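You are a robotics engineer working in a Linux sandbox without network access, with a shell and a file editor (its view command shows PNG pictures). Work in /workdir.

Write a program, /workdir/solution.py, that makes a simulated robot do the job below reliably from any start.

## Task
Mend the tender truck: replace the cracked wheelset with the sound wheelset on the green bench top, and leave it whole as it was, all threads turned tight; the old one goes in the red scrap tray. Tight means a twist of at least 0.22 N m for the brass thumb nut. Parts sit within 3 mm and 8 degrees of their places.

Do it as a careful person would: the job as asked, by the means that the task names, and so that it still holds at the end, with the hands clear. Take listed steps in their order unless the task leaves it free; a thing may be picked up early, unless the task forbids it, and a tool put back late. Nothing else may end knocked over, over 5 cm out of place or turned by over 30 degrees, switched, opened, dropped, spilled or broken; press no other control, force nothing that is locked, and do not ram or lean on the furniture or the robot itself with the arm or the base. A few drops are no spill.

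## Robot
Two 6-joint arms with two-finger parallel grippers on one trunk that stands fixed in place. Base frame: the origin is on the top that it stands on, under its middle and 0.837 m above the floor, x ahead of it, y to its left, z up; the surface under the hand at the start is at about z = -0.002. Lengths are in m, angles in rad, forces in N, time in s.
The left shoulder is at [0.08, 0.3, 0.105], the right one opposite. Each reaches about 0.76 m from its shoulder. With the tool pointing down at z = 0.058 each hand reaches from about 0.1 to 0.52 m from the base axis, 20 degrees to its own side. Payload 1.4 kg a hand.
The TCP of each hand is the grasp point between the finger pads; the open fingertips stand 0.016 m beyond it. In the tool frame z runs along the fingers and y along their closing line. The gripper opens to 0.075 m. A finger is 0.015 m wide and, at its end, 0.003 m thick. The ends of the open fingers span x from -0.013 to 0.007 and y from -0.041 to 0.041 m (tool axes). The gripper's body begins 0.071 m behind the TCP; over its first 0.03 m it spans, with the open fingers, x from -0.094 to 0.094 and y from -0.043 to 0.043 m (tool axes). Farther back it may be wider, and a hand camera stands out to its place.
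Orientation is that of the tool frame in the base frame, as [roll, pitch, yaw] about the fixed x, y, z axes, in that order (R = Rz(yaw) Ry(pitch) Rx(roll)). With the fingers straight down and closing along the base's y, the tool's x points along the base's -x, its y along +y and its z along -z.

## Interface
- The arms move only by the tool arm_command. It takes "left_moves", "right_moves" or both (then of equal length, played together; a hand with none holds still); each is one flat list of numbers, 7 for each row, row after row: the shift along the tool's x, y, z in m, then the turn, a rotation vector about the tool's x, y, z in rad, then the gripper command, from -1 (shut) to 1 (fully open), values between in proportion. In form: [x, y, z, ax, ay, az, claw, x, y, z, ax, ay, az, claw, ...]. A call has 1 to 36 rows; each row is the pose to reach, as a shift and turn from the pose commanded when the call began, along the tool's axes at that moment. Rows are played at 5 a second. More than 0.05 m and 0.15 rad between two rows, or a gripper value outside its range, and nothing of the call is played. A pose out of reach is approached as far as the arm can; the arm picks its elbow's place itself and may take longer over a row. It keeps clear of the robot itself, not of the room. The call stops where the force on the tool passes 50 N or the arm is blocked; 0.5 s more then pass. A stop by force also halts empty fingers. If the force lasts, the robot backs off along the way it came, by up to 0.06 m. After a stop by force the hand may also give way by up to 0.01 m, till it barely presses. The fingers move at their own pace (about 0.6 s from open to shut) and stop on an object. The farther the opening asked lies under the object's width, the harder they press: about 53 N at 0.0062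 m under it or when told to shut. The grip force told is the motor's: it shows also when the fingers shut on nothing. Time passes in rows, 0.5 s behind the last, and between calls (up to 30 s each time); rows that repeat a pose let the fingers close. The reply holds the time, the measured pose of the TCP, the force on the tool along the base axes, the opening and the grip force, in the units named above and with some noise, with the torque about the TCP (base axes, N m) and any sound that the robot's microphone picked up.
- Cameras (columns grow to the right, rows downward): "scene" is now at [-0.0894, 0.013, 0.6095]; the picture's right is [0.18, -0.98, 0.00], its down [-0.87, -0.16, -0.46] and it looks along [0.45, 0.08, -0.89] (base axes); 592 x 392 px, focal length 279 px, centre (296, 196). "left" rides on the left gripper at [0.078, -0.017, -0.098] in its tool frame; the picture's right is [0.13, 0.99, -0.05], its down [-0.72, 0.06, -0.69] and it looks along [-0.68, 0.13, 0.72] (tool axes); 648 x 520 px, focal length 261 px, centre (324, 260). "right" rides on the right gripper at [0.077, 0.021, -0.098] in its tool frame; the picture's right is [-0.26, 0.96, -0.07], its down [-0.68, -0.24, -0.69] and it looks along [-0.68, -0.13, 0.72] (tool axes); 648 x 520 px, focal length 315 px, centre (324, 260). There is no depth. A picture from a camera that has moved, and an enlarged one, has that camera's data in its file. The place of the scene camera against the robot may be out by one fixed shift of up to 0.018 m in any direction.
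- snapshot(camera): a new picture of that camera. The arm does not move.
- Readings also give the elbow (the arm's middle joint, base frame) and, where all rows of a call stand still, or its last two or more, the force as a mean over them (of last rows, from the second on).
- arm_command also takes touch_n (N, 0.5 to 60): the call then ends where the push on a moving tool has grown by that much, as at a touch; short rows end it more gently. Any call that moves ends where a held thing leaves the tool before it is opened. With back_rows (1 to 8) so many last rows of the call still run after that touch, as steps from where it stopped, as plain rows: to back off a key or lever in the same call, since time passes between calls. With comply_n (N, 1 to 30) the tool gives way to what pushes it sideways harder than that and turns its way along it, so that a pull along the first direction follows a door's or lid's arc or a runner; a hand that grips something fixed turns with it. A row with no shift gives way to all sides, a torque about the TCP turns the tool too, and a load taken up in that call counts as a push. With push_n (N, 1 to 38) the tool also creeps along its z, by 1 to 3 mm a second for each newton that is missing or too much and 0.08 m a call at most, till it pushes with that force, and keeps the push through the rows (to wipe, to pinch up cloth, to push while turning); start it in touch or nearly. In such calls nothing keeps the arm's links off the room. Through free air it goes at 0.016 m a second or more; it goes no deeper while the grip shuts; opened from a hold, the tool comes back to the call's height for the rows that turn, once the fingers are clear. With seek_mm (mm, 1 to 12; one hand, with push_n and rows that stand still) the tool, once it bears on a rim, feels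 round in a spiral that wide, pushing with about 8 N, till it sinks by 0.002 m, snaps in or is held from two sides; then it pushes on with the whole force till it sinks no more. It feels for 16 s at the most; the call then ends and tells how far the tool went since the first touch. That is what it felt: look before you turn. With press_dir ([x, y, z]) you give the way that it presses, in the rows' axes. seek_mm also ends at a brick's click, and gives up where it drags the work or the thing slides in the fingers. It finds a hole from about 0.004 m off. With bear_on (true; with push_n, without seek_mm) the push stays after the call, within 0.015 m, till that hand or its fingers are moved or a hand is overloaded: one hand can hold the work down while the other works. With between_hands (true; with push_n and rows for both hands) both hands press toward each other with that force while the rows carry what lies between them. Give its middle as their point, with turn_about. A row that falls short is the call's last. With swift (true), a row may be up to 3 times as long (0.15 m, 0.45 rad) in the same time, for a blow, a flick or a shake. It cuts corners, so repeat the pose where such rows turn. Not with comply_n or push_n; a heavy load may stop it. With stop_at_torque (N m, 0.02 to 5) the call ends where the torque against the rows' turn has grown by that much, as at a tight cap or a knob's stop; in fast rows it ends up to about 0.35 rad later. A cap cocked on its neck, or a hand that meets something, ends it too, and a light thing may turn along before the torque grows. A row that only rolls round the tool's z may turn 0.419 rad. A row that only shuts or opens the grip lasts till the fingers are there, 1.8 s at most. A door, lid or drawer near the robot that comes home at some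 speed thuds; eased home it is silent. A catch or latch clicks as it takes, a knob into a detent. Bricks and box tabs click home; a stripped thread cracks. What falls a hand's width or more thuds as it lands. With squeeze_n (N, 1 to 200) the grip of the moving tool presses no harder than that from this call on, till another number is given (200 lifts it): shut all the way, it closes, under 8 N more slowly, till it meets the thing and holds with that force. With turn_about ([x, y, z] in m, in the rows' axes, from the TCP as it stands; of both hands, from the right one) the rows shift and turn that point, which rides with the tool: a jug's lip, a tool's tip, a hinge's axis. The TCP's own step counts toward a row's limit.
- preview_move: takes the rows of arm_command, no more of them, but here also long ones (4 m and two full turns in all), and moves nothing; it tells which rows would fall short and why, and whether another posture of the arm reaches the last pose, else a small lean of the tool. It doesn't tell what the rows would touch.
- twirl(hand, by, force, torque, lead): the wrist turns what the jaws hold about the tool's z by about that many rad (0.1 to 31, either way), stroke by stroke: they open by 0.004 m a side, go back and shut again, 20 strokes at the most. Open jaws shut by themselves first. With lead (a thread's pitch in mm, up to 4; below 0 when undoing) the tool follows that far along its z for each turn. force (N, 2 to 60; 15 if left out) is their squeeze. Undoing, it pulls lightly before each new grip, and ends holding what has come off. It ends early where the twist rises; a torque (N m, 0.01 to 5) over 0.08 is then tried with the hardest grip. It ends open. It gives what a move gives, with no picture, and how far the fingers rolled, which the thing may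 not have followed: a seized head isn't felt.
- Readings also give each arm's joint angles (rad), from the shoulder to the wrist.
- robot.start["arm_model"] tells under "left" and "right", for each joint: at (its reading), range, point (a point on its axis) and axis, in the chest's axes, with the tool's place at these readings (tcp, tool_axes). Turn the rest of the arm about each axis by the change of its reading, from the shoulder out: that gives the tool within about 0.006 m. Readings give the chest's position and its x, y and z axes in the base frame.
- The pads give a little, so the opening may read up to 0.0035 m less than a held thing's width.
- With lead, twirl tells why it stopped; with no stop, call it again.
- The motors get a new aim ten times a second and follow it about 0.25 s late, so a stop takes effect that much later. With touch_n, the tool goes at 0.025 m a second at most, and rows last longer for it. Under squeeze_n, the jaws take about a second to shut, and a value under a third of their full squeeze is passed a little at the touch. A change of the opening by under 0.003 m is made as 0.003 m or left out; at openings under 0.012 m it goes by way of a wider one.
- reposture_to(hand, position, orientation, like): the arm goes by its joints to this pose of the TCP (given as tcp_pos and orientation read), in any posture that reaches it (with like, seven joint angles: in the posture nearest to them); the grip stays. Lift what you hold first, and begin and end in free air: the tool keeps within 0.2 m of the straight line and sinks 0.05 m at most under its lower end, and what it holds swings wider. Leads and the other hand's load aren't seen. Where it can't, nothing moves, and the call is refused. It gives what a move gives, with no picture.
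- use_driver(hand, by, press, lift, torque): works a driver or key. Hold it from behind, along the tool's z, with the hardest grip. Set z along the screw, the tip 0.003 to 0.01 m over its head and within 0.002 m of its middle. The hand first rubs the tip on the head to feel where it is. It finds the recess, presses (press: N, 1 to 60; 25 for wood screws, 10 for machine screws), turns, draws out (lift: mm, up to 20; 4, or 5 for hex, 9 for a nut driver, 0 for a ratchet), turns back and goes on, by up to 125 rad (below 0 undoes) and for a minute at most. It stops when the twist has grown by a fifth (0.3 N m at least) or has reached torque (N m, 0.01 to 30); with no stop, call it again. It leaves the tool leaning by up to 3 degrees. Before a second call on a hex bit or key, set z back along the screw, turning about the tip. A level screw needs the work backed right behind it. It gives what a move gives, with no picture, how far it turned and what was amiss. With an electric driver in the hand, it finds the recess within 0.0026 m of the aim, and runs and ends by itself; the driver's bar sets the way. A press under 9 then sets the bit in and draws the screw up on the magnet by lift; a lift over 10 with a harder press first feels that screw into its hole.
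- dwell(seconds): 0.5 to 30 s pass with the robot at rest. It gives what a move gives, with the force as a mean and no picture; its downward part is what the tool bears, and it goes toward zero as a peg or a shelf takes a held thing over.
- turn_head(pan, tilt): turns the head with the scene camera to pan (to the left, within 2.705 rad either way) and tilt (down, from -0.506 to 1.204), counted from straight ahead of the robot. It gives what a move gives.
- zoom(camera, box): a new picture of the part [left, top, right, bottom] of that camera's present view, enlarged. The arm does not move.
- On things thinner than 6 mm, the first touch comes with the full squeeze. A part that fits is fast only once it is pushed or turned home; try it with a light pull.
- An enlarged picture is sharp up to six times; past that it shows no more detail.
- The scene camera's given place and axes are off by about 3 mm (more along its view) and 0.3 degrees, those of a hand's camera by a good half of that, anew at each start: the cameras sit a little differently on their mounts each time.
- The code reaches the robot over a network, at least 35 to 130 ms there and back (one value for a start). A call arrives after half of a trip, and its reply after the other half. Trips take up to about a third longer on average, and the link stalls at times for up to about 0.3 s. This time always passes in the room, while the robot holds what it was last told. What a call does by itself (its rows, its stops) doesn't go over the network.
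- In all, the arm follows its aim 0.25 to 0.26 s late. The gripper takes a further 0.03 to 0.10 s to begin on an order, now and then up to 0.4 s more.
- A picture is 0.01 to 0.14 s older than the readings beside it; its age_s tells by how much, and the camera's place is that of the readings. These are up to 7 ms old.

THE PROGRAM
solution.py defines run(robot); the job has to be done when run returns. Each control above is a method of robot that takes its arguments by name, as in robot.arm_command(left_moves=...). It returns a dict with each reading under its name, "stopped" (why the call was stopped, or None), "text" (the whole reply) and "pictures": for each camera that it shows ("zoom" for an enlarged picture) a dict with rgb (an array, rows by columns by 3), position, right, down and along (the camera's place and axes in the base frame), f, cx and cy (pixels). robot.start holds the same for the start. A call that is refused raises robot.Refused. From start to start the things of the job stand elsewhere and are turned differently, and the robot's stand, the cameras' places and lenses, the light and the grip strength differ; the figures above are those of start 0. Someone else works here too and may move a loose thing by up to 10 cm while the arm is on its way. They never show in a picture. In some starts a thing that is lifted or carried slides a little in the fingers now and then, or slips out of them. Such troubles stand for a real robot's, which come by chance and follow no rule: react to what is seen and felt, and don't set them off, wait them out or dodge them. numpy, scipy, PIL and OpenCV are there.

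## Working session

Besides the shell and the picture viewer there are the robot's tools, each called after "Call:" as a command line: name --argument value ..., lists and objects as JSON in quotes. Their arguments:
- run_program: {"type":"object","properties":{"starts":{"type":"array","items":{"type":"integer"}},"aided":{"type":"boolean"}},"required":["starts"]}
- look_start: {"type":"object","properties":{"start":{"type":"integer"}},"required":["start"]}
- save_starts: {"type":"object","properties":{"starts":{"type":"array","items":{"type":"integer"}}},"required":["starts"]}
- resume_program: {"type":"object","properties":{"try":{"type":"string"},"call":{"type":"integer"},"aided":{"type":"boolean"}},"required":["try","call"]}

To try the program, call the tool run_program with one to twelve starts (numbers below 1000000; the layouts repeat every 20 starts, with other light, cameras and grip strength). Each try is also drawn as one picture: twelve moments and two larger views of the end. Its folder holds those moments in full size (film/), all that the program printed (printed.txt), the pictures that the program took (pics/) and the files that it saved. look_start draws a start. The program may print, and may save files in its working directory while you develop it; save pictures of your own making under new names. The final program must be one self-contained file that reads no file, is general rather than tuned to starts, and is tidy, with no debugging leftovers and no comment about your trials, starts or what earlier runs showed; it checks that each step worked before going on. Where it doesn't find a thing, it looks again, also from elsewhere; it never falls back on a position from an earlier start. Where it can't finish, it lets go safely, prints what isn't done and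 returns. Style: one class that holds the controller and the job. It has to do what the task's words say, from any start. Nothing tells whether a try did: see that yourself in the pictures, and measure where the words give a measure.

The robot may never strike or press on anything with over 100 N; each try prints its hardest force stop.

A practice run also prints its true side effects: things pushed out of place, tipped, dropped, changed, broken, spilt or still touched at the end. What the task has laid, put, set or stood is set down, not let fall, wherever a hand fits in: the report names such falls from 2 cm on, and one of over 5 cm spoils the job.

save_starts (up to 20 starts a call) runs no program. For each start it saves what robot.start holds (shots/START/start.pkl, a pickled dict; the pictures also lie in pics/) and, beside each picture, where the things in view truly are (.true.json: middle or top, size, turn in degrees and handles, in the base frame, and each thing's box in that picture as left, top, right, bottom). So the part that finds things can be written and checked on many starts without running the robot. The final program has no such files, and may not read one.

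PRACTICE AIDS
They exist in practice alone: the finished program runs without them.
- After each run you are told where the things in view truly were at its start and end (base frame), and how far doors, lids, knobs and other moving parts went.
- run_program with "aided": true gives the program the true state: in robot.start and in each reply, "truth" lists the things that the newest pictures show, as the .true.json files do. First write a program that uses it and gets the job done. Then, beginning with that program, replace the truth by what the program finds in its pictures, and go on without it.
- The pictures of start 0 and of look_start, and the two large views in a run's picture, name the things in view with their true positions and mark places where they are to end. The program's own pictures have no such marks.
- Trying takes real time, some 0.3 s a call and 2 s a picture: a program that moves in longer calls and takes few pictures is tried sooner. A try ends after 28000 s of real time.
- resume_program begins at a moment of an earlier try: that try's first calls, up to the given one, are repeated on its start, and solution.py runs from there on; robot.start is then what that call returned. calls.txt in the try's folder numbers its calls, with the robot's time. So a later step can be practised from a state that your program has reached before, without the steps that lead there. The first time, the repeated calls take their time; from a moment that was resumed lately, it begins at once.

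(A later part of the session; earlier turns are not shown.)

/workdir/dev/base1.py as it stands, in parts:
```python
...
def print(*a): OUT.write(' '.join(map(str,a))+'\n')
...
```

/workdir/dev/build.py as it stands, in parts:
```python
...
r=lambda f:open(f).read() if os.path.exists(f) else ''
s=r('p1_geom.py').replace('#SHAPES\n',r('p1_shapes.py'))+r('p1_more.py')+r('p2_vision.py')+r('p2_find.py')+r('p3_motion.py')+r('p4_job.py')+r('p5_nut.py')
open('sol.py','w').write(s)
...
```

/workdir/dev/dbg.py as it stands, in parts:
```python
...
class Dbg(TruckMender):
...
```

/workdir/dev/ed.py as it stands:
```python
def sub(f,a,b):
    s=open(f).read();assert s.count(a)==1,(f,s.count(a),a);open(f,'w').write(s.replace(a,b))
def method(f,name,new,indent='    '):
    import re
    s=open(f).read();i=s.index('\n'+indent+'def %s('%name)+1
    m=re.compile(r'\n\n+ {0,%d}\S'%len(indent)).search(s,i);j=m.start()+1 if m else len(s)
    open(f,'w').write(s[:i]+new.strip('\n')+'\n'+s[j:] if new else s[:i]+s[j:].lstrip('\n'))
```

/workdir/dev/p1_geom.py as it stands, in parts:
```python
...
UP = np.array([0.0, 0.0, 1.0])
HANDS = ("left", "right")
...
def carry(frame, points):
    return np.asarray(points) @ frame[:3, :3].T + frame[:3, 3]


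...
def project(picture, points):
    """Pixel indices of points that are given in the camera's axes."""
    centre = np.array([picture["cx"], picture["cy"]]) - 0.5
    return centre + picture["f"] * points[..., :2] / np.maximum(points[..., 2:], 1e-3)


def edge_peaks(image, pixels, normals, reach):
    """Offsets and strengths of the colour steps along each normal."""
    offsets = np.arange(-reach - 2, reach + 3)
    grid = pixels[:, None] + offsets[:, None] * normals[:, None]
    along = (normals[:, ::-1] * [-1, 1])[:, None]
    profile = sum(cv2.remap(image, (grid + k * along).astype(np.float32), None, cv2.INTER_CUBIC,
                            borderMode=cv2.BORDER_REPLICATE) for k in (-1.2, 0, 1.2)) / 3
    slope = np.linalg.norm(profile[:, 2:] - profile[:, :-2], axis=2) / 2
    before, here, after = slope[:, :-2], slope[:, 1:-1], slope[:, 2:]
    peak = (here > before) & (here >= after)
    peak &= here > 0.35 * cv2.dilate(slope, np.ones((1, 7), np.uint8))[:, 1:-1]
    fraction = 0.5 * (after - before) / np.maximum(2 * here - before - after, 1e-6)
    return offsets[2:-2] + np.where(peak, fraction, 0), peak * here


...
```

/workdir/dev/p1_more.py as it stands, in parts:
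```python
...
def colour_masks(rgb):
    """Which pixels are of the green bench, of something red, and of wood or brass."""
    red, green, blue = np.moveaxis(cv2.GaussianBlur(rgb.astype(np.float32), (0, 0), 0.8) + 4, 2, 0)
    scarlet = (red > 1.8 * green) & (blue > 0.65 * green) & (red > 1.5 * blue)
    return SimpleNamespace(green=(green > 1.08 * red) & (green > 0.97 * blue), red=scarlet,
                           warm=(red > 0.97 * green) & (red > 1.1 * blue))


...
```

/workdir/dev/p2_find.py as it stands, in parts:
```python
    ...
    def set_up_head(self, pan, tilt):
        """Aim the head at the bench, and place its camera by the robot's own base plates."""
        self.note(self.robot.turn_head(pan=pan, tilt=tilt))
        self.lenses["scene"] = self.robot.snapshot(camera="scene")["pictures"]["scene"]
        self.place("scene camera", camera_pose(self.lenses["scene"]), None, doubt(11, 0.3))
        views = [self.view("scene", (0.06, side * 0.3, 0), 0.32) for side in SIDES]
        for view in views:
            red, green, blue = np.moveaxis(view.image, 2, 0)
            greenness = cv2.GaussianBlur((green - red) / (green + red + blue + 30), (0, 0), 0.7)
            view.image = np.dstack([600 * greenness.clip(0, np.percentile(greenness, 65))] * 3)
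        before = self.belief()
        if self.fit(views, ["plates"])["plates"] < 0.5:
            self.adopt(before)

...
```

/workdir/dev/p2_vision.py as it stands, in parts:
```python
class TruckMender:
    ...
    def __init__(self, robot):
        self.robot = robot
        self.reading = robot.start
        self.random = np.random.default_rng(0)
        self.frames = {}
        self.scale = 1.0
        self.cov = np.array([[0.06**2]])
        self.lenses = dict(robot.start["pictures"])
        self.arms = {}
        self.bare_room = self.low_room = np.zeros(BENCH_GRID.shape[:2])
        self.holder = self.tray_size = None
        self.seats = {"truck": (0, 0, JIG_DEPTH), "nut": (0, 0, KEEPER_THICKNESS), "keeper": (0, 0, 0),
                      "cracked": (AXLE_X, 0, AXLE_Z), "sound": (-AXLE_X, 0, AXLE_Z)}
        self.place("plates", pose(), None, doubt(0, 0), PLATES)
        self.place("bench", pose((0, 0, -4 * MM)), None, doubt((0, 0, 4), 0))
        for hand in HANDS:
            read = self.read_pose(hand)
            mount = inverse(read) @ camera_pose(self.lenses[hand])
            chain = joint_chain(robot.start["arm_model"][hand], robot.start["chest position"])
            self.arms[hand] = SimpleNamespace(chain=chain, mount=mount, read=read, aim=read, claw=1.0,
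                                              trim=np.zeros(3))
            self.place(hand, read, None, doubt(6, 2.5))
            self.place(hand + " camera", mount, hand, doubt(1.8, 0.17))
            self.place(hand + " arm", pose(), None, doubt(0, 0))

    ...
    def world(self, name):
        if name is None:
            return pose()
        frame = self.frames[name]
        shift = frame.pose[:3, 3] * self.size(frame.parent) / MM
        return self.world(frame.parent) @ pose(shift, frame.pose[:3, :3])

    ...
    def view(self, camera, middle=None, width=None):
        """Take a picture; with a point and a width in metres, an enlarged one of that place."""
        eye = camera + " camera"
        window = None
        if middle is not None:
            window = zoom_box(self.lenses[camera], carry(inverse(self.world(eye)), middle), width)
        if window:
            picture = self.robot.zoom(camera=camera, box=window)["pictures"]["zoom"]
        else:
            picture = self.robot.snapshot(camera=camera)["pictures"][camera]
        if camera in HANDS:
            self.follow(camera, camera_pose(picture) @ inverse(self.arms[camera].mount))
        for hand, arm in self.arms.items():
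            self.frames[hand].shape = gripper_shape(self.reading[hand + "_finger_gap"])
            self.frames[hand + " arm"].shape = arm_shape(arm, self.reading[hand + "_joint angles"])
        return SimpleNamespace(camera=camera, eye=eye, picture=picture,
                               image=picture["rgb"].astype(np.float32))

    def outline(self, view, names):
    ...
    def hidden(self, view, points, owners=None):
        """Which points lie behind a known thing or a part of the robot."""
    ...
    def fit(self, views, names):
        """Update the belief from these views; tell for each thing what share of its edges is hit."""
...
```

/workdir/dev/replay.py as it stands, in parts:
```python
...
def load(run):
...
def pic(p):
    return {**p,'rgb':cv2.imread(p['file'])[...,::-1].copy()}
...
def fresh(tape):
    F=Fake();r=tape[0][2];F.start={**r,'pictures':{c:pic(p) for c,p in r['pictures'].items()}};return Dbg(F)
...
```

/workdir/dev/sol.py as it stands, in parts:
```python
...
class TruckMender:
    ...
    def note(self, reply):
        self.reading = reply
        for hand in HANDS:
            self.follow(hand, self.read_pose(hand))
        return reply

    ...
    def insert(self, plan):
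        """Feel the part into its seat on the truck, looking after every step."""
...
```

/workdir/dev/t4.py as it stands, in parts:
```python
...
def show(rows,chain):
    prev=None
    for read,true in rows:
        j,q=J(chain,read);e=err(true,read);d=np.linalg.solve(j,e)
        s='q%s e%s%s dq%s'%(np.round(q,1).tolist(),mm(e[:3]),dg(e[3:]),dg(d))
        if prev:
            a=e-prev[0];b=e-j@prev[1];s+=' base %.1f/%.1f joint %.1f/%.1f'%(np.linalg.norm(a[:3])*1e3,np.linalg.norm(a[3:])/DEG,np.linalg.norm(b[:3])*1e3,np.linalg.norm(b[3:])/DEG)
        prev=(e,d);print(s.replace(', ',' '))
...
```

```bash
cd /workdir/dev; cat p5_nut.py; echo ------; cat dbg.py; echo -----; cat xa.py; echo -----; cat replay.py; echo ----; cat t10.py; echo ----; cat sm.py; cat o.sh; cat kin.py | tail -30
```

```text
    # ------------------------------------------------------------ turning the nut
    # A way of 1 tightens, and one of -1 undoes.

    def nut_height(self):
        return self.frames["nut"].pose[2, 3] / MM

    def nut_grip(self, hand, way):
        """The grip on the nut at the start of a stroke, tilted as far as the arm's reach asks."""
        chain, nut = self.arms[hand].chain, self.level_pose("nut")
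        x, y, _ = nut[:3, 3] - chain.points[0]
        tips = np.multiply(HANDLING["nut"].tips[0], self.size("nut"))
        for tilt in np.arange(0, 8, 0.5) * DEG:
            midway = grip_pose(tips, np.arctan2(y, x), tilt)
            if joint_angles(chain, raised(self.aim_for(hand, nut @ midway), 0.003)) is not None:
                break
        return midway @ pose(turn=-way * STROKE / 2 * UP)

    def reach_for_nut(self, way):
        """Bring the hand that is better placed for it round the nut."""
        def cost(hand):
            grip = self.nut_grip(hand, 0)
            return strain(self.arms[hand].chain, self.level_pose("nut") @ grip) + 30 * np.hypot(*grip[:2, 2])

        hand = min(HANDS, key=cost)
        self.withdraw()
        self.approach(hand, "nut", self.nut_grip(hand, way))
        return hand

    def stroke(self, hand, way, angle=STROKE, step=0.4, **options):
        """Take the nut, roll the wrist, let go and roll back; tell whether the twist ended the roll."""
        arm, start = self.arms[hand], self.arms[hand].aim
        lead = PITCH / (2 * np.pi)
        self.command(hand, [(start @ pose(lead * MM * roll * UP, roll * UP), -1)
                            for roll in way * np.linspace(0, angle, 1 + round(angle / step))],
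                     squeeze_n=200, **options)
        stiff = "torque" in (self.reading["stopped"] or "")
        rolled, claw = turn_of(inverse(start) @ arm.aim)[2], claw_for(self.jaw_gap("nut"))
        self.command(hand, [(start @ pose(turn=roll * UP), claw)
                            for roll in np.linspace(rolled, 0, 2 + int(abs(rolled) / 0.41))])
        self.seats["nut"] = (0, 0, max(self.nut_height() - lead * rolled, KEEPER_THICKNESS))
        self.centre(hand, "nut", self.nut_grip(hand, way))
        self.seats["nut"] = (0, 0, self.nut_height())
        return stiff

    def undo_nut(self):
        """Turn the nut back until it climbs no more."""
        hand, heights = self.reach_for_nut(-1), [0, 0, 0]
        for _ in range(36):
            self.stroke(hand, -1)
            heights.append(self.nut_height())
            if KEEPER_THICKNESS + 3 * PITCH < heights[-1] < heights[-4] + 0.4 * PITCH:
                return
        raise RuntimeError("the nut does not come undone")

    def tighten_nut(self):
        hand = self.reach_for_nut(1)
        for _ in range(36):
            near = self.nut_height() < KEEPER_THICKNESS + 1.3 * PITCH
            if self.stroke(hand, 1, step=0.1 if near else 0.4, stop_at_torque=0.18) and near:
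                if any(self.stroke(hand, 1, 0.875, 0.025, stop_at_torque=twist) for twist in (0.4, 0.33, 0.28)):
                    return
        raise RuntimeError("the nut does not come tight")

    # ------------------------------------------------------------ the job

    def prepare(self):
        """Place the cameras, and find the truck, the tray and the spare wheelset."""
        self.withdraw()
        for hand in HANDS:
            self.fit([self.view(hand)], [hand])
        before = self.belief()
        for pan, tilt in ((0.0, 1.1), (0.3, 1.0), (-0.3, 1.0)):
            self.adopt(before)
            self.set_up_head(pan, tilt)
            if self.find_truck() and self.find_tray() and self.find("spare", self.world("cracked")[:3, 3]):
                break
        else:
            raise RuntimeError("the truck, the tray and the sound wheelset are not all to be seen")
        self.holder = self.world("spare")[:3, 3]
        for hand in HANDS:
            self.travel(hand, raised(self.level_pose("nut") @ self.nut_grip(hand, 0), 0.045))
            self.watch(hand, "keeper")
            self.withdraw()

    def take_nut_off(self):
        if self.frames["nut"].parent == "truck":
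            self.undo_nut()
        self.move("nut", "bench")

    def put_nut_on(self):
        self.move("nut", "truck")
        self.tighten_nut()

    def centre_wheelsets(self):
        """Pinch a wheelset that has crept along its axle back to the middle of the truck."""
        for name in ("spare", "sound") * 2:
            offset = self.frames[name].pose[1, 3] * self.scale
            if abs(offset) > 1.6 * MM:
                self.withdraw()
                _, hand, grip = min(self.possible_grips(name, 0.006), key=lambda g: g[0])
                self.approach(hand, name, pose((0, -offset, 0)) @ grip)
                self.set_grip(hand, 0, 10)
                self.let_go(SimpleNamespace(name=name, hand=hand, where="truck"))

    def persist(self, name, step):
        """Do a step with a part; where something is not as expected, find the part and start over."""
        for _ in range(8):
            try:
                return step()
            except LookupError as trouble:
                print(f"Looking again: {trouble}.")
                self.regain(name)
        raise RuntimeError(f"there is no getting on with the {name}")

    def mend(self):
        self.prepare()
        steps = [("take the thumb nut off", "nut", self.take_nut_off),
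                 ("take the keeper plate off", "keeper", lambda: self.move("keeper", "bench")),
                 ("scrap the cracked wheelset", "cracked", lambda: self.move("cracked", "tray")),
                 ("fit the sound wheelset", "spare", lambda: self.move("spare", "truck")),
                 ("put the keeper plate back", "keeper", lambda: self.move("keeper", "truck")),
                 ("put the nut on and tighten it", "nut", self.put_nut_on),
                 ("centre the wheelsets", "spare", self.centre_wheelsets)]
        for _, name, step in steps:
            self.persist(name, step)
        self.withdraw()
        print("The truck is mended.")


def run(robot):
    TruckMender(robot).mend()
------
import pickle, time, traceback, builtins
OUT=open('out.txt','w',buffering=1)
def log(*a): OUT.write(' '.join(map(str,a))+'\n')
def mm(v): return np.round(np.asarray(v)*1e3,1).tolist()
def dg(v): return np.round(np.asarray(v)/DEG,1).tolist()
class Spy:
    def __init__(s,r):
        s.r=r;s.start=r.start;s.Refused=r.Refused;s.n=0;s.m=None;s.tape=[('start',{},s.strip(r.start))];s.truth=r.start.get('truth');s.npic=0
    def strip(s,r): return {**r,'pictures':{c:{k:v for k,v in p.items() if k!='rgb'} for c,p in r.get('pictures',{}).items()}}
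    def __getattr__(s,name):
        def f(**k):
            s.n+=1
            try: r=getattr(s.r,name)(**k)
            except s.Refused as e: log(s.n,name,'REFUSED',e);raise
            s.tape.append((name,k,s.strip(r)))
            if r.get('truth'):s.truth=r['truth']
            if r.get('pictures'): s.npic+=1
            h=k.get('hand') or ('left' if 'left_moves' in k else 'right' if 'right_moves' in k else None)
            if h and h+'_tcp_pos' in r:
                extra=[l for l in r['text'].split('\n') if not l.startswith(('left_','right_','chest','head','time','left joints allow','right joints allow'))]
                mv=k.get(h+'_moves');o={a:(np.round(b,3).tolist()) for a,b in k.items() if 'moves' not in a and a!='hand'}
                want=''
                if mv and s.m: want='n%d aim%s'%(len(mv)//7,mm(carry(s.m.arms[h].aim,mv[-7:-4])))
                log(s.n,'%.0fs'%r['time'],name[:5],h[0],want,o or '','at',mm(r[h+'_tcp_pos']),'F',r[h+'_ft_force'],'Tz',r[h+'_ft_torque'][2],'gap',mm(r[h+'_finger_gap']),r[h+'_gripper_force'],'q',np.round(r[h+'_joint angles'][4:7:2],2).tolist(),r['stopped'] or '',extra or '')
            return r
        return f
class Dbg(TruckMender):
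    DRAW=True
    def fit(s,views,names):
        q=super().fit(views,names)
        log('   fit@%d'%s.robot.n,'+'.join(v.camera for v in views),' '.join('%s=%.2f'%x for x in q.items()),'s=%.4f'%s.scale)
        if s.DRAW:
            for i,v in enumerate(views): cv2.imwrite('f%03d_%d%s.jpg'%(s.robot.n,i,v.camera[0]),s.draw(v,names),[1,85])
        return q
    def draw(s,v,names,z=1.2):
        o=s.outline(v,names);im=cv2.resize(v.picture['rgb'][...,::-1],None,fx=z,fy=z,interpolation=cv2.INTER_CUBIC)
        if len(o.points)>1:
            for u,n,a in zip(o.pixels,o.normals,nearest_edges(v.image,o.pixels,o.normals,1)[2]):
                t=n[::-1]*[1,-1]*1.2
                p,q=[tuple(np.round(((u+k*t+.5)*z-.5)*16).astype(int).tolist()) for k in(-1,1)]
                cv2.line(im,p,q,(255,255,0) if a>0.4 else (255,0,255),1,cv2.LINE_AA,4)
        return im
    def tell(s,*names):
        key={'nut':'thumb nut','keeper':'keeper plate','cracked':'cracked wheelset','spare':'sound wheelset','sound':'sound wheelset','truck':'walnut tender truck'}
        for n in names:
            p=s.spot(n,(0,0,{'nut':7.5,'keeper':4.5,'truck':-14.5}.get(n,0)))[:3,3]
            c=[t for t in s.robot.truth or [] if key[n] in t['name'] and 'centre' in t]
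            R=s.relative(n,'truck');line=['   ',n,'in truck',mm(R[:3,3]),dg(turn_of(R))]
            if c:
                t=min(c,key=lambda t:np.linalg.norm(t['centre']-p));line+=['| true',t['centre'],t['yaw'],t['tilt'],'err',mm(p-t['centre'])]
                if n=='truck':line+=['scale %.4f true %.4f'%(s.scale,t['size'][0]/.176),'bench',mm(s.bench_height()),[t['foot_top_z'][0] for t in s.robot.truth if 'leaflet' in t['name']][:1]]
            log(*line)
    def rel(s,n,h):
        R=s.relative(n,h);log('   ',n,'in',h,mm(R[:3,3]),dg(turn_of(R@pose(turn=(0,np.pi,0)))),'hand err',mm((s.world(h)-s.arms[h].read)[:3,3]),dg(turn_of(s.world(h)@inverse(s.arms[h].read))))
    def watch(s,h,n,w=None):
        try: super().watch(h,n,w)
        finally: s.rel(n,h);s.tell(n)
    def plan(s,n,w):
        t=time.process_time();p=super().plan(n,w);G=s.world(p.where)@p.place
        log('PLAN',n,p.where,p.hand,'tips',mm(carry(p.grip,(0,0,FINGERTIP))),'head',dg(heading_of(p.grip,1)-np.pi/2),'tilt',dg(np.arccos(-p.grip[2,2])),'goal',mm(G[:3,3]),dg(heading_of(G)),'%.1fs'%(time.process_time()-t));return p
    def prepare(s):
        super().prepare();s.view('scene');s.tell('truck','spare');s.save()
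    def undo_nut(s):
        log('STEP undo');super().undo_nut();s.save()
    def move(s,n,w):
        log('STEP',n,w);super().move(n,w);s.save()
    def tighten_nut(s):
        log('STEP tighten');super().tighten_nut();s.tell('spare','sound','keeper');s.save()
    def regain(s,n):
        log('TROUBLE',traceback.format_exc().split('\n')[-2]);s.save();super().regain(n);log('REGAINED',s.frames[n].parent);s.tell(n)
    def colour_share(s,v,p,c):
        q=super().colour_share(v,p,c);log('   colour',c,'%.2f'%q);return q
    def save(s):
        pickle.dump({k:v for k,v in vars(s).items() if k!='robot'},open('state%d.pkl'%s.robot.n,'wb'));log('   SAVED',s.robot.n)
RESUME=None
def run(robot):
    spy=Spy(robot);t=time.time()
    try:
        if RESUME:
            m=Dbg.__new__(Dbg);vars(m).update(pickle.load(open('/workdir/runs/%s/state%d.pkl'%RESUME,'rb')));m.robot=spy;spy.n=RESUME[1]
            for n,f in m.frames.items():
                if n in SHAPES:f.shape=SHAPES[n]
        else: m=Dbg(spy)
        spy.m=m;trial(m)
    except Exception: log(traceback.format_exc());print('EXC',traceback.format_exc().split('\n')[-2])
    log('real %.0f s'%(time.time()-t));pickle.dump(spy.tape,open('tape.pkl','wb'))
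-----
def trial(m): m.mend()
-----
# offline access to a run: load(run) -> tape with pictures; state(run,n) -> Dbg object; view(m,tape,n)
import pickle,glob,os,sys
os.makedirs('/tmp/rp',exist_ok=True);os.chdir('/tmp/rp')
exec(open('/workdir/dev/sol.py').read());exec(open('/workdir/dev/dbg.py').read())
def log(*a):print(*a)
def load(run):
    d=glob.glob('/workdir/runs/%s*'%run)[0];tape=pickle.load(open(d+'/tape.pkl','rb'))
    files=[f for f in sorted(glob.glob(d+'/pics/*.png'),key=lambda f:int(os.path.basename(f).split('_')[0])) if '/000_' not in f]
    k=0 if os.path.exists(d+'/pics/000_scene.png') else len(tape[0][2]['pictures'])
    for i,(n,a,r) in enumerate(tape):
        for c,p in r['pictures'].items():
            if i==0:p['file']=d+'/pics/000_%s.png'%c
            elif k<len(files):p['file']=files[k];k+=1
    return tape
def pic(p):
    return {**p,'rgb':cv2.imread(p['file'])[...,::-1].copy()}
class Fake:
    Refused=Exception;n=0;truth=None
    def zoom(s,**k):return {'pictures':{'zoom':s.p}}
    def snapshot(s,camera):return {'pictures':{camera:s.p}}
def state(run,n):
    d=glob.glob('/workdir/runs/%s*'%run)[0]
    m=Dbg.__new__(Dbg);vars(m).update(pickle.load(open(d+'/state%d.pkl'%n,'rb')));m.robot=Fake()
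    for k,f in m.frames.items():
        if k in SHAPES:f.shape=SHAPES[k]
    return m
def fresh(tape):
    F=Fake();r=tape[0][2];F.start={**r,'pictures':{c:pic(p) for c,p in r['pictures'].items()}};return Dbg(F)
def view(m,tape,n,off=0):
    for j in range(n-off,-1,-1):
        if 'left_tcp_pos' in tape[j][2]:
            if m.reading is not tape[j][2]: m.note(tape[j][2])
            break
    name,a,r=tape[n-off];m.robot.p=pic(list(r['pictures'].values())[0]);m.robot.n=n;m.robot.truth=r.get('truth')
    return m.view(a['camera'])
----
exec(open('/workdir/dev/replay.py').read())
Dbg.DRAW=False
log=lambda *a:None
for s in (2,6,13,0,3,4,5,7,8,9,10,11):
    T=load('016_start%d'%s);m=fresh(T);m.note(T[2][2])
    seq=iter([i for i in range(6,14)])
    def nxt(**k):
        r=T[next(seq)][2];return {'pictures':{c:pic(p) for c,p in r['pictures'].items()}}
    m.robot.zoom=m.robot.snapshot=nxt;m.robot.turn_head=lambda **k:T[5][2]
    m.set_up_head(0,1.1);m.find_truck();m.find_tray();near=m.world('cracked')[:3,3]
    L=sorted(m.loose_things('spare'),key=lambda p:np.linalg.norm(p-near))
    tr=[t['centre'] for t in T[12][2]['truth'] if t['name']=='sound wheelset' and t['centre'][2]<.038][0]
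    d=[np.linalg.norm((p-tr)[:2]) for p in L];t=[t for t in T[12][2]['truth'] if 'tray' in t['name']][1];print(s,len(L),np.argmin(d),mm(min(d)),'tray',mm(m.tray_size),t['size'],mm(m.world('tray')[:3,3]-t['centre']))
----
# summary of a run: python3 sm.py 016 [start]
import sys,glob,re,numpy as np
for d in sorted(glob.glob('/workdir/runs/%s*'%sys.argv[1]),key=lambda d:int(d.split('start')[-1])):
    L=open(d+'/out.txt').read().split('\n');out=[d.split('_')[-1]];force=0;last=None;n=0;cur=None;lo={}
    for l in L:
        w=l.split()
        if w and w[0].isdigit():
            n=int(w[0]);m=re.search(r'gap ([\d.]+) ([\d.]+)',l)
            if m:
                force=float(m[2])
                if force<5:last=None
            for key,t in(('left the tool','LEFT'),('heard:','HEARD'),('out of reach','REACH'),('would meet','MEET'),('blocked','BLOCK'),('force on','FORCE'),('REFUSED','REFUSED')):
                if re.search(key,l):out.append('%s@%d'%(t,n))
        elif l.startswith('STEP'):out.append('|%s%s@%d'%(w[1][:3],'>'+w[2][:2] if len(w)>2 else '',n))
        elif l.startswith('TROUBLE'):out.append('TROUBLE@%d(%s)'%(n,' '.join(w[3:9])))
        elif l.startswith('REGAINED'):out.append('->'+w[1])
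        elif re.match(r'\w+Error|Refused',l):out.append('FAIL@%d %s'%(n,l[:70]))
        elif l.startswith('real'):out.append(l)
        elif len(w)>3 and w[1]=='in' and w[2] in('left','right') and force>5:
            v=np.array([float(x) for x in re.findall(r'-?[\d.]+',l.split('hand')[0])])
            if last is not None and np.linalg.norm((v-last)[:3])>1.5:out.append('slide@%d%s'%(n,np.round(v-last,1).tolist()))
            last=v
    print(' '.join(out).replace(', ',','))
#!/bin/bash
cat /workdir/runs/$1*/out.txt | sed 's/arm_c //; s/, / /g; s/^ *//; s/scene+//; s/ s=.*//; s/ q \[[^]]*\] */ /; s/squeeze_n/sq/; s/stop_at_torque/T/' | cut -c1-${2:-190}
            d=J.T@np.linalg.solve(J@J.T+1e-5*np.eye(6),e); d*=min(1,0.4/abs(d).max())
            q=np.clip(q+d,s.rng[:,0],s.rng[:,1])
        return None
def truth(s):
    T={}
    for c in ['scene','left','right']:
        for t in json.load(open(f'/workdir/shots/{s}/pics/000_{c}.true.json'))['things']:
            if 'centre' in t:
                n=t['name']
                if n=='sound wheelset' and t['centre'][2]<0.038:n='spare'
                T[n]=t
    return T
if __name__=='__main__':
    L=pickle.load(open('/workdir/runs/004_start0/log.pkl','rb'))
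    for i in (3,6,9,12): print(L[i][2]['right_joint angles'])
    for s in range(20):
        d=pickle.load(open(f'/workdir/shots/{s}/start.pkl','rb'));T=truth(s)
        n=np.array(T['brass thumb nut']['centre']);out=f'{s:2d} {n}'
        for h in('left','right'):
            K=Kin(d['arm_model'][h],d['chest position'])
            v=n-K.pt[0];az=np.degrees(np.arctan2(v[1],v[0]))
            out+=f' | {h} d={np.hypot(*v[:2]):.3f} az={az:4.0f}'
            for f in (az,0,np.sign(az)*90,az-np.sign(az)*60,az-np.sign(az)*90,az-np.sign(az)*115):
                best=-9;q=None
                for dz in np.arange(-0.05,0.16,0.01):
                    q=K.ik(n+[0,0,dz],down(f),q)
                    if q is None:break
                    best=dz*100
                out+=f' {best:3.0f}'
        print(out)
```

```bash
cd /workdir/dev; cat mont.py; ls ../runs/016_start9/pics | head -20; python3 - <<'E'
exec(open('/workdir/dev/replay.py').read())
fs=[]
for s in (2,6,13,0,3,4,5,7,8,9,10,11):
    T=load('016_start%d'%s);fs.append(T[9][2]['pictures']['scene']['file'])
ims=[cv2.imread(f) for f in fs]
cv2.imwrite('/workdir/dev/a.png',np.vstack([np.hstack(ims[i:i+3]) for i in range(0,12,3)]))
print([ (n,list(a.items())[:2]) if 'moves' not in str(a) else n for n,a,r in T[:14]])
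E
```

```text
import sys,cv2,numpy as np
# usage: mont.py out cols scale files...
out,cols,sc=sys.argv[1],int(sys.argv[2]),float(sys.argv[3])
ims=[cv2.imread(f) for f in sys.argv[4:]]
H=max(i.shape[0] for i in ims);W=max(i.shape[1] for i in ims)
L=[]
for f,i in zip(sys.argv[4:],ims):
    c=np.zeros((H,W,3),np.uint8);c[:i.shape[0],:i.shape[1]]=i
    c=cv2.resize(c,None,fx=sc,fy=sc,interpolation=cv2.INTER_AREA if sc<1 else cv2.INTER_CUBIC)
    p=f.split('/');cv2.putText(c,(p[1] if len(p)>2 else '')+' '+p[-1][:-4],(3,12),0,0.42,(0,255,255),1)
    L.append(c)
while len(L)%cols:L.append(np.zeros_like(L[0]))
cv2.imwrite(out,np.vstack([np.hstack(L[i:i+cols]) for i in range(0,len(L),cols)]))
000_left.json
000_left.png
000_right.json
000_right.png
000_scene.json
000_scene.png
004_left.json
004_left.png
005_right.json
005_right.png
007_scene.json
007_scene.png
008_zoom.json
008_zoom.png
009_zoom.json
009_zoom.png
010_scene.json
010_scene.png
011_zoom.json
011_zoom.png
[('start', []), 'arm_command', 'arm_command', ('snapshot', [('camera', 'left')]), ('snapshot', [('camera', 'right')]), ('turn_head', [('pan', 0.0), ('tilt', 1.1)]), ('snapshot', [('camera', 'scene')]), ('zoom', [('camera', 'scene'), ('box', [351, 210, 480, 295])]), ('zoom', [('camera', 'scene'), ('box', [111, 210, 239, 295])]), ('snapshot', [('camera', 'scene')]), ('zoom', [('camera', 'scene'), ('box', [252, 143, 359, 214])]), ('snapshot', [('camera', 'scene')]), ('snapshot', [('camera', 'scene')]), ('zoom', [('camera', 'scene'), ('box', [323, 139, 422, 205])])]
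```

View /workdir/dev/a.png

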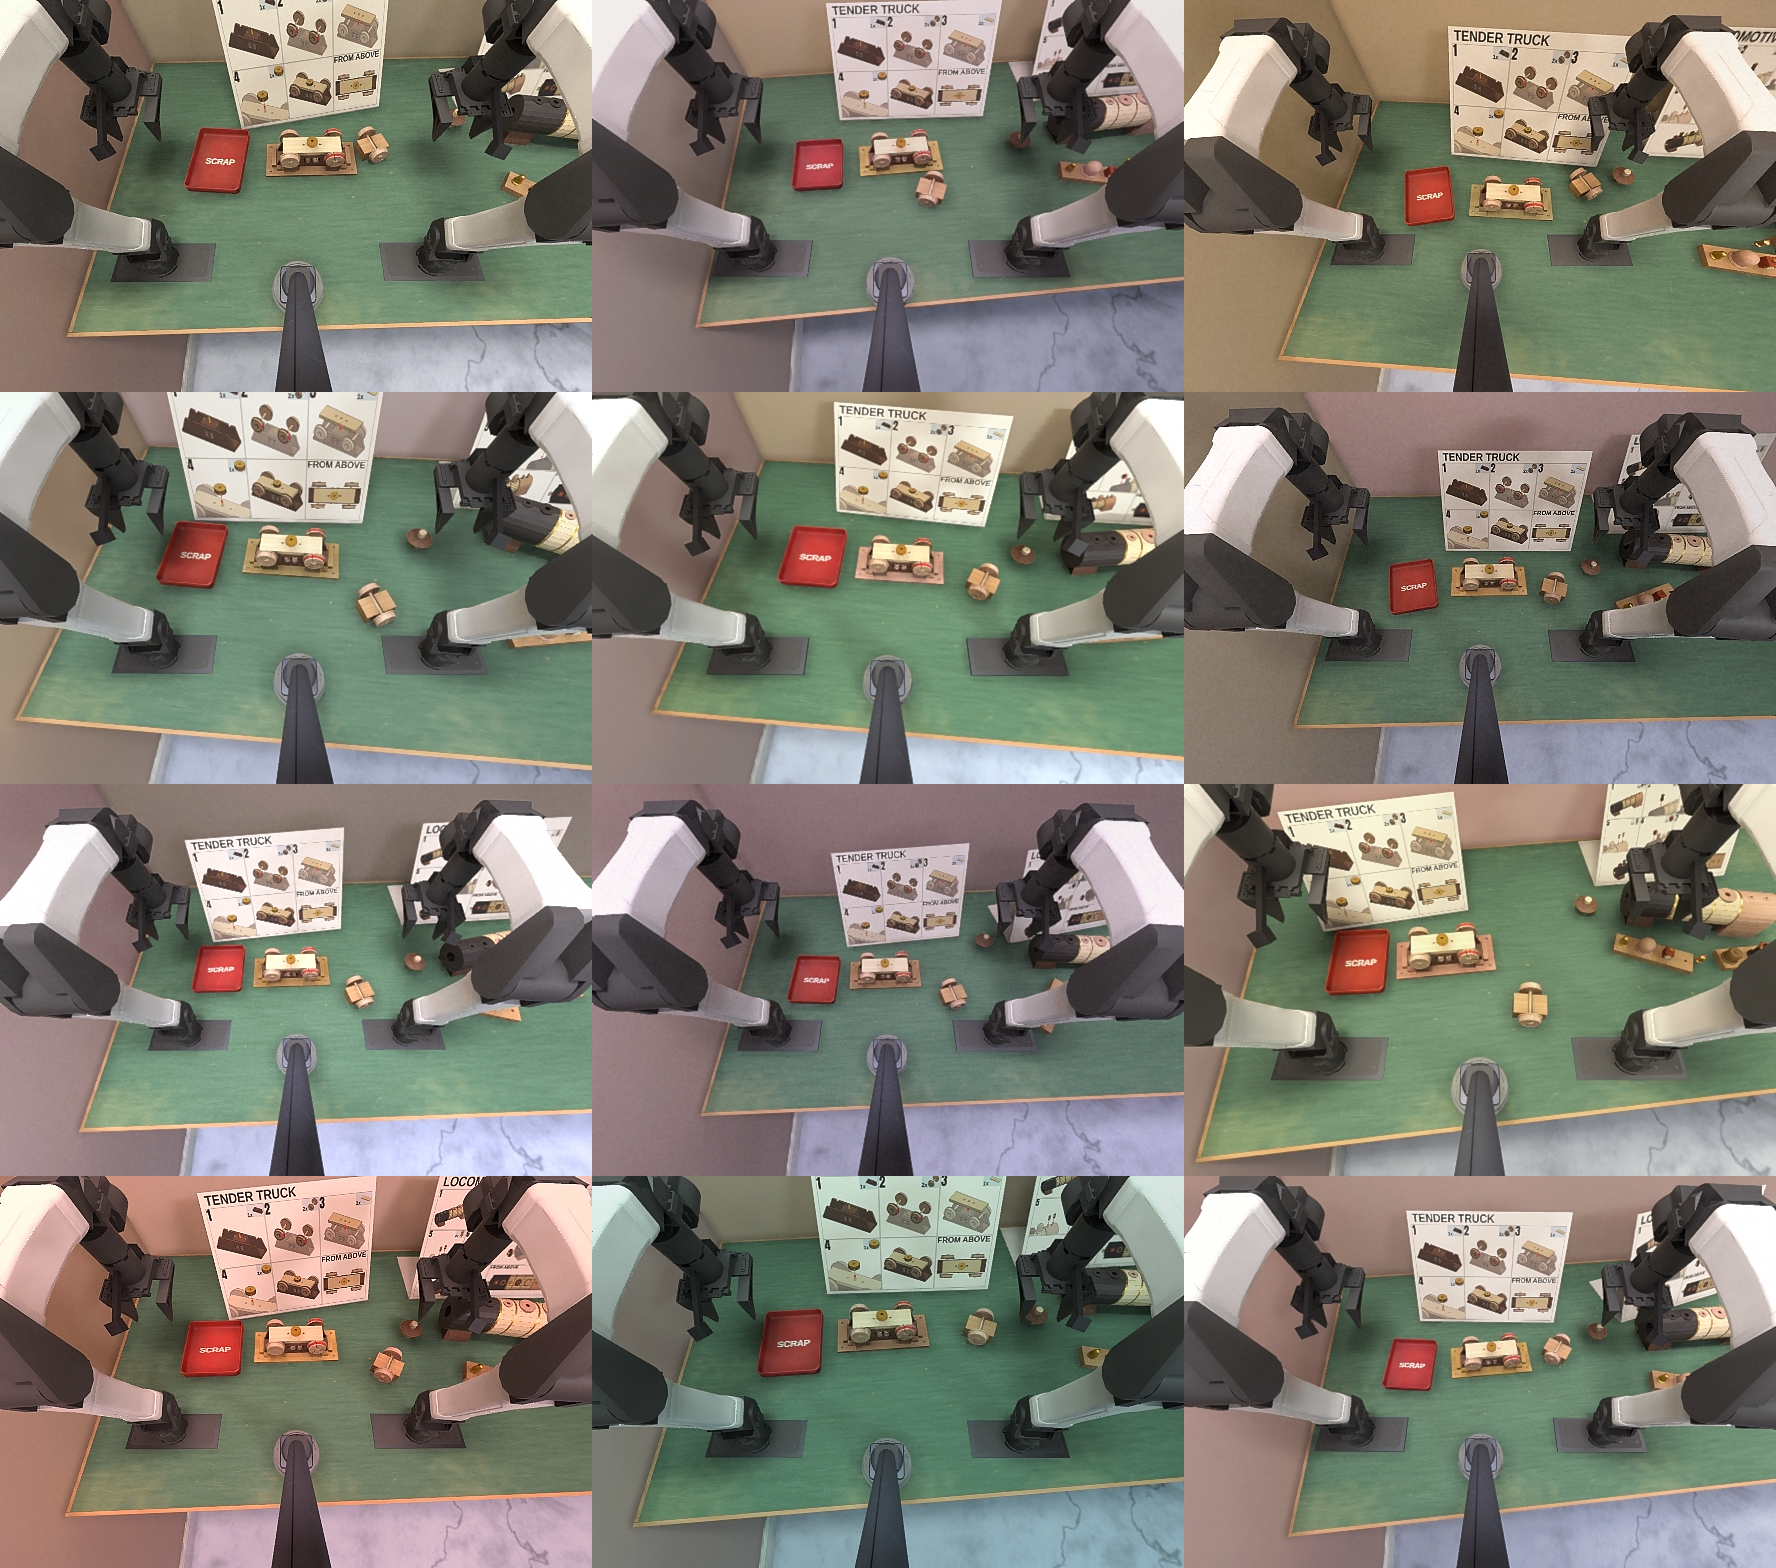

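```bash
cd /workdir/dev; python3 - <<'E'
from ed import *
sub('p1_geom.py','''def edge_peaks(''','''def rays_through(picture, pixels):
    """The points, one metre ahead in the camera's axes, that these pixels show."""
    return np.insert((pixels - project(picture, UP)) / picture["f"], 2, 1, axis=-1)


def edge_peaks(''')
sub('p2_vision.py','''        self.arms = {}
''','''        self.gains = dict.fromkeys(self.lenses, 1)
        self.arms = {}
''')
sub('p2_vision.py','''image=picture["rgb"].astype(np.float32))
''','''image=np.float32(picture["rgb"] * self.gains[camera]))

    def balance(self, view):
        """Take the colour cast out of a camera's pictures, by the robot's own grey parts."""
        pixels = np.argwhere(view.picture["rgb"].max(2) < 250)[::37, ::-1]
        own = self.hidden(view, carry(self.world(view.eye), rays_through(view.picture, pixels)))
        greys = cv2.blur(view.picture["rgb"], (5, 5))[pixels[own, 1], pixels[own, 0]] + 4.0
        self.gains[view.camera] = np.median(greys.mean(1, keepdims=True) / greys, axis=0)
''')
sub('p2_find.py','''        views = [self.view("scene", (0.06''','''        self.balance(self.view("scene"))
        views = [self.view("scene", (0.06''')
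sub('p5_nut.py','''            self.fit([self.view(hand)], [hand])
''','''            view = self.view(hand)
            self.fit([view], [hand])
            self.balance(view)
''')
E
python3 build.py dbg.py xa.py
cat > t11.py <<'E'
exec(open('/workdir/dev/replay.py').read())
Dbg.DRAW=False
log=lambda *a:None
ims=[]
for s in (2,6,13,0,3,4,5,7,8,9,10,11):
    T=load('016_start%d'%s);m=fresh(T);m.note(T[2][2])
    seq=iter([3,4,6,6,7,8,9])
    def nxt(**k):
        r=T[next(seq)][2];return {'pictures':{c:pic(p) for c,p in r['pictures'].items()}}
    m.robot.zoom=m.robot.snapshot=nxt;m.robot.turn_head=lambda **k:T[5][2]
    for h in HANDS:m.balance(m.view(h))
    m.set_up_head(0,1.1);v=m.view('scene');print(s,{k:g.round(2).tolist() for k,g in m.gains.items()})
    c=colour_masks(v.image);im=v.image[...,::-1].clip(0,255).astype(np.uint8)
    ims.append(np.hstack([im[70:280,130:],np.uint8(np.dstack([c.warm,c.green,c.red])*255)[70:280,130:]]))
cv2.imwrite('/workdir/dev/a.png',np.vstack([np.hstack(ims[i:i+2]) for i in range(0,12,2)]))
E
OMP_NUM_THREADS=1 python3 t11.py
```

```text
2 {'scene': [0.93, 0.99, 1.09], 'right': [0.96, 0.96, 1.09], 'left': [0.93, 1.04, 1.04]}
6 {'scene': [0.94, 1.04, 1.03], 'right': [0.99, 0.99, 1.02], 'left': [0.91, 1.01, 1.1]}
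13 {'scene': [0.89, 1.01, 1.13], 'right': [0.96, 0.95, 1.1], 'left': [0.94, 1.03, 1.04]}
0 {'scene': [0.97, 1.0, 1.04], 'right': [0.92, 1.04, 1.05], 'left': [0.92, 1.04, 1.05]}
3 {'scene': [0.95, 0.99, 1.07], 'right': [0.86, 1.06, 1.13], 'left': [0.94, 1.04, 1.03]}
4 {'scene': [0.93, 1.01, 1.06], 'right': [1.0, 0.96, 1.05], 'left': [0.9, 1.06, 1.05]}
5 {'scene': [0.96, 1.02, 1.03], 'right': [0.98, 1.01, 1.01], 'left': [0.95, 1.0, 1.05]}
7 {'scene': [0.96, 1.05, 1.0], 'right': [1.0, 0.98, 1.03], 'left': [0.95, 1.04, 1.01]}
8 {'scene': [0.93, 0.98, 1.12], 'right': [0.96, 0.99, 1.06], 'left': [0.94, 1.01, 1.06]}
9 {'scene': [0.84, 1.08, 1.14], 'right': [1.05, 0.96, 1.0], 'left': [1.0, 1.03, 0.97]}
10 {'scene': [1.06, 0.95, 1.01], 'right': [1.06, 0.98, 0.97], 'left': [0.96, 1.01, 1.05]}
11 {'scene': [0.95, 1.01, 1.04], 'right': [0.92, 1.05, 1.05], 'left': [0.98, 1.0, 1.02]}
```

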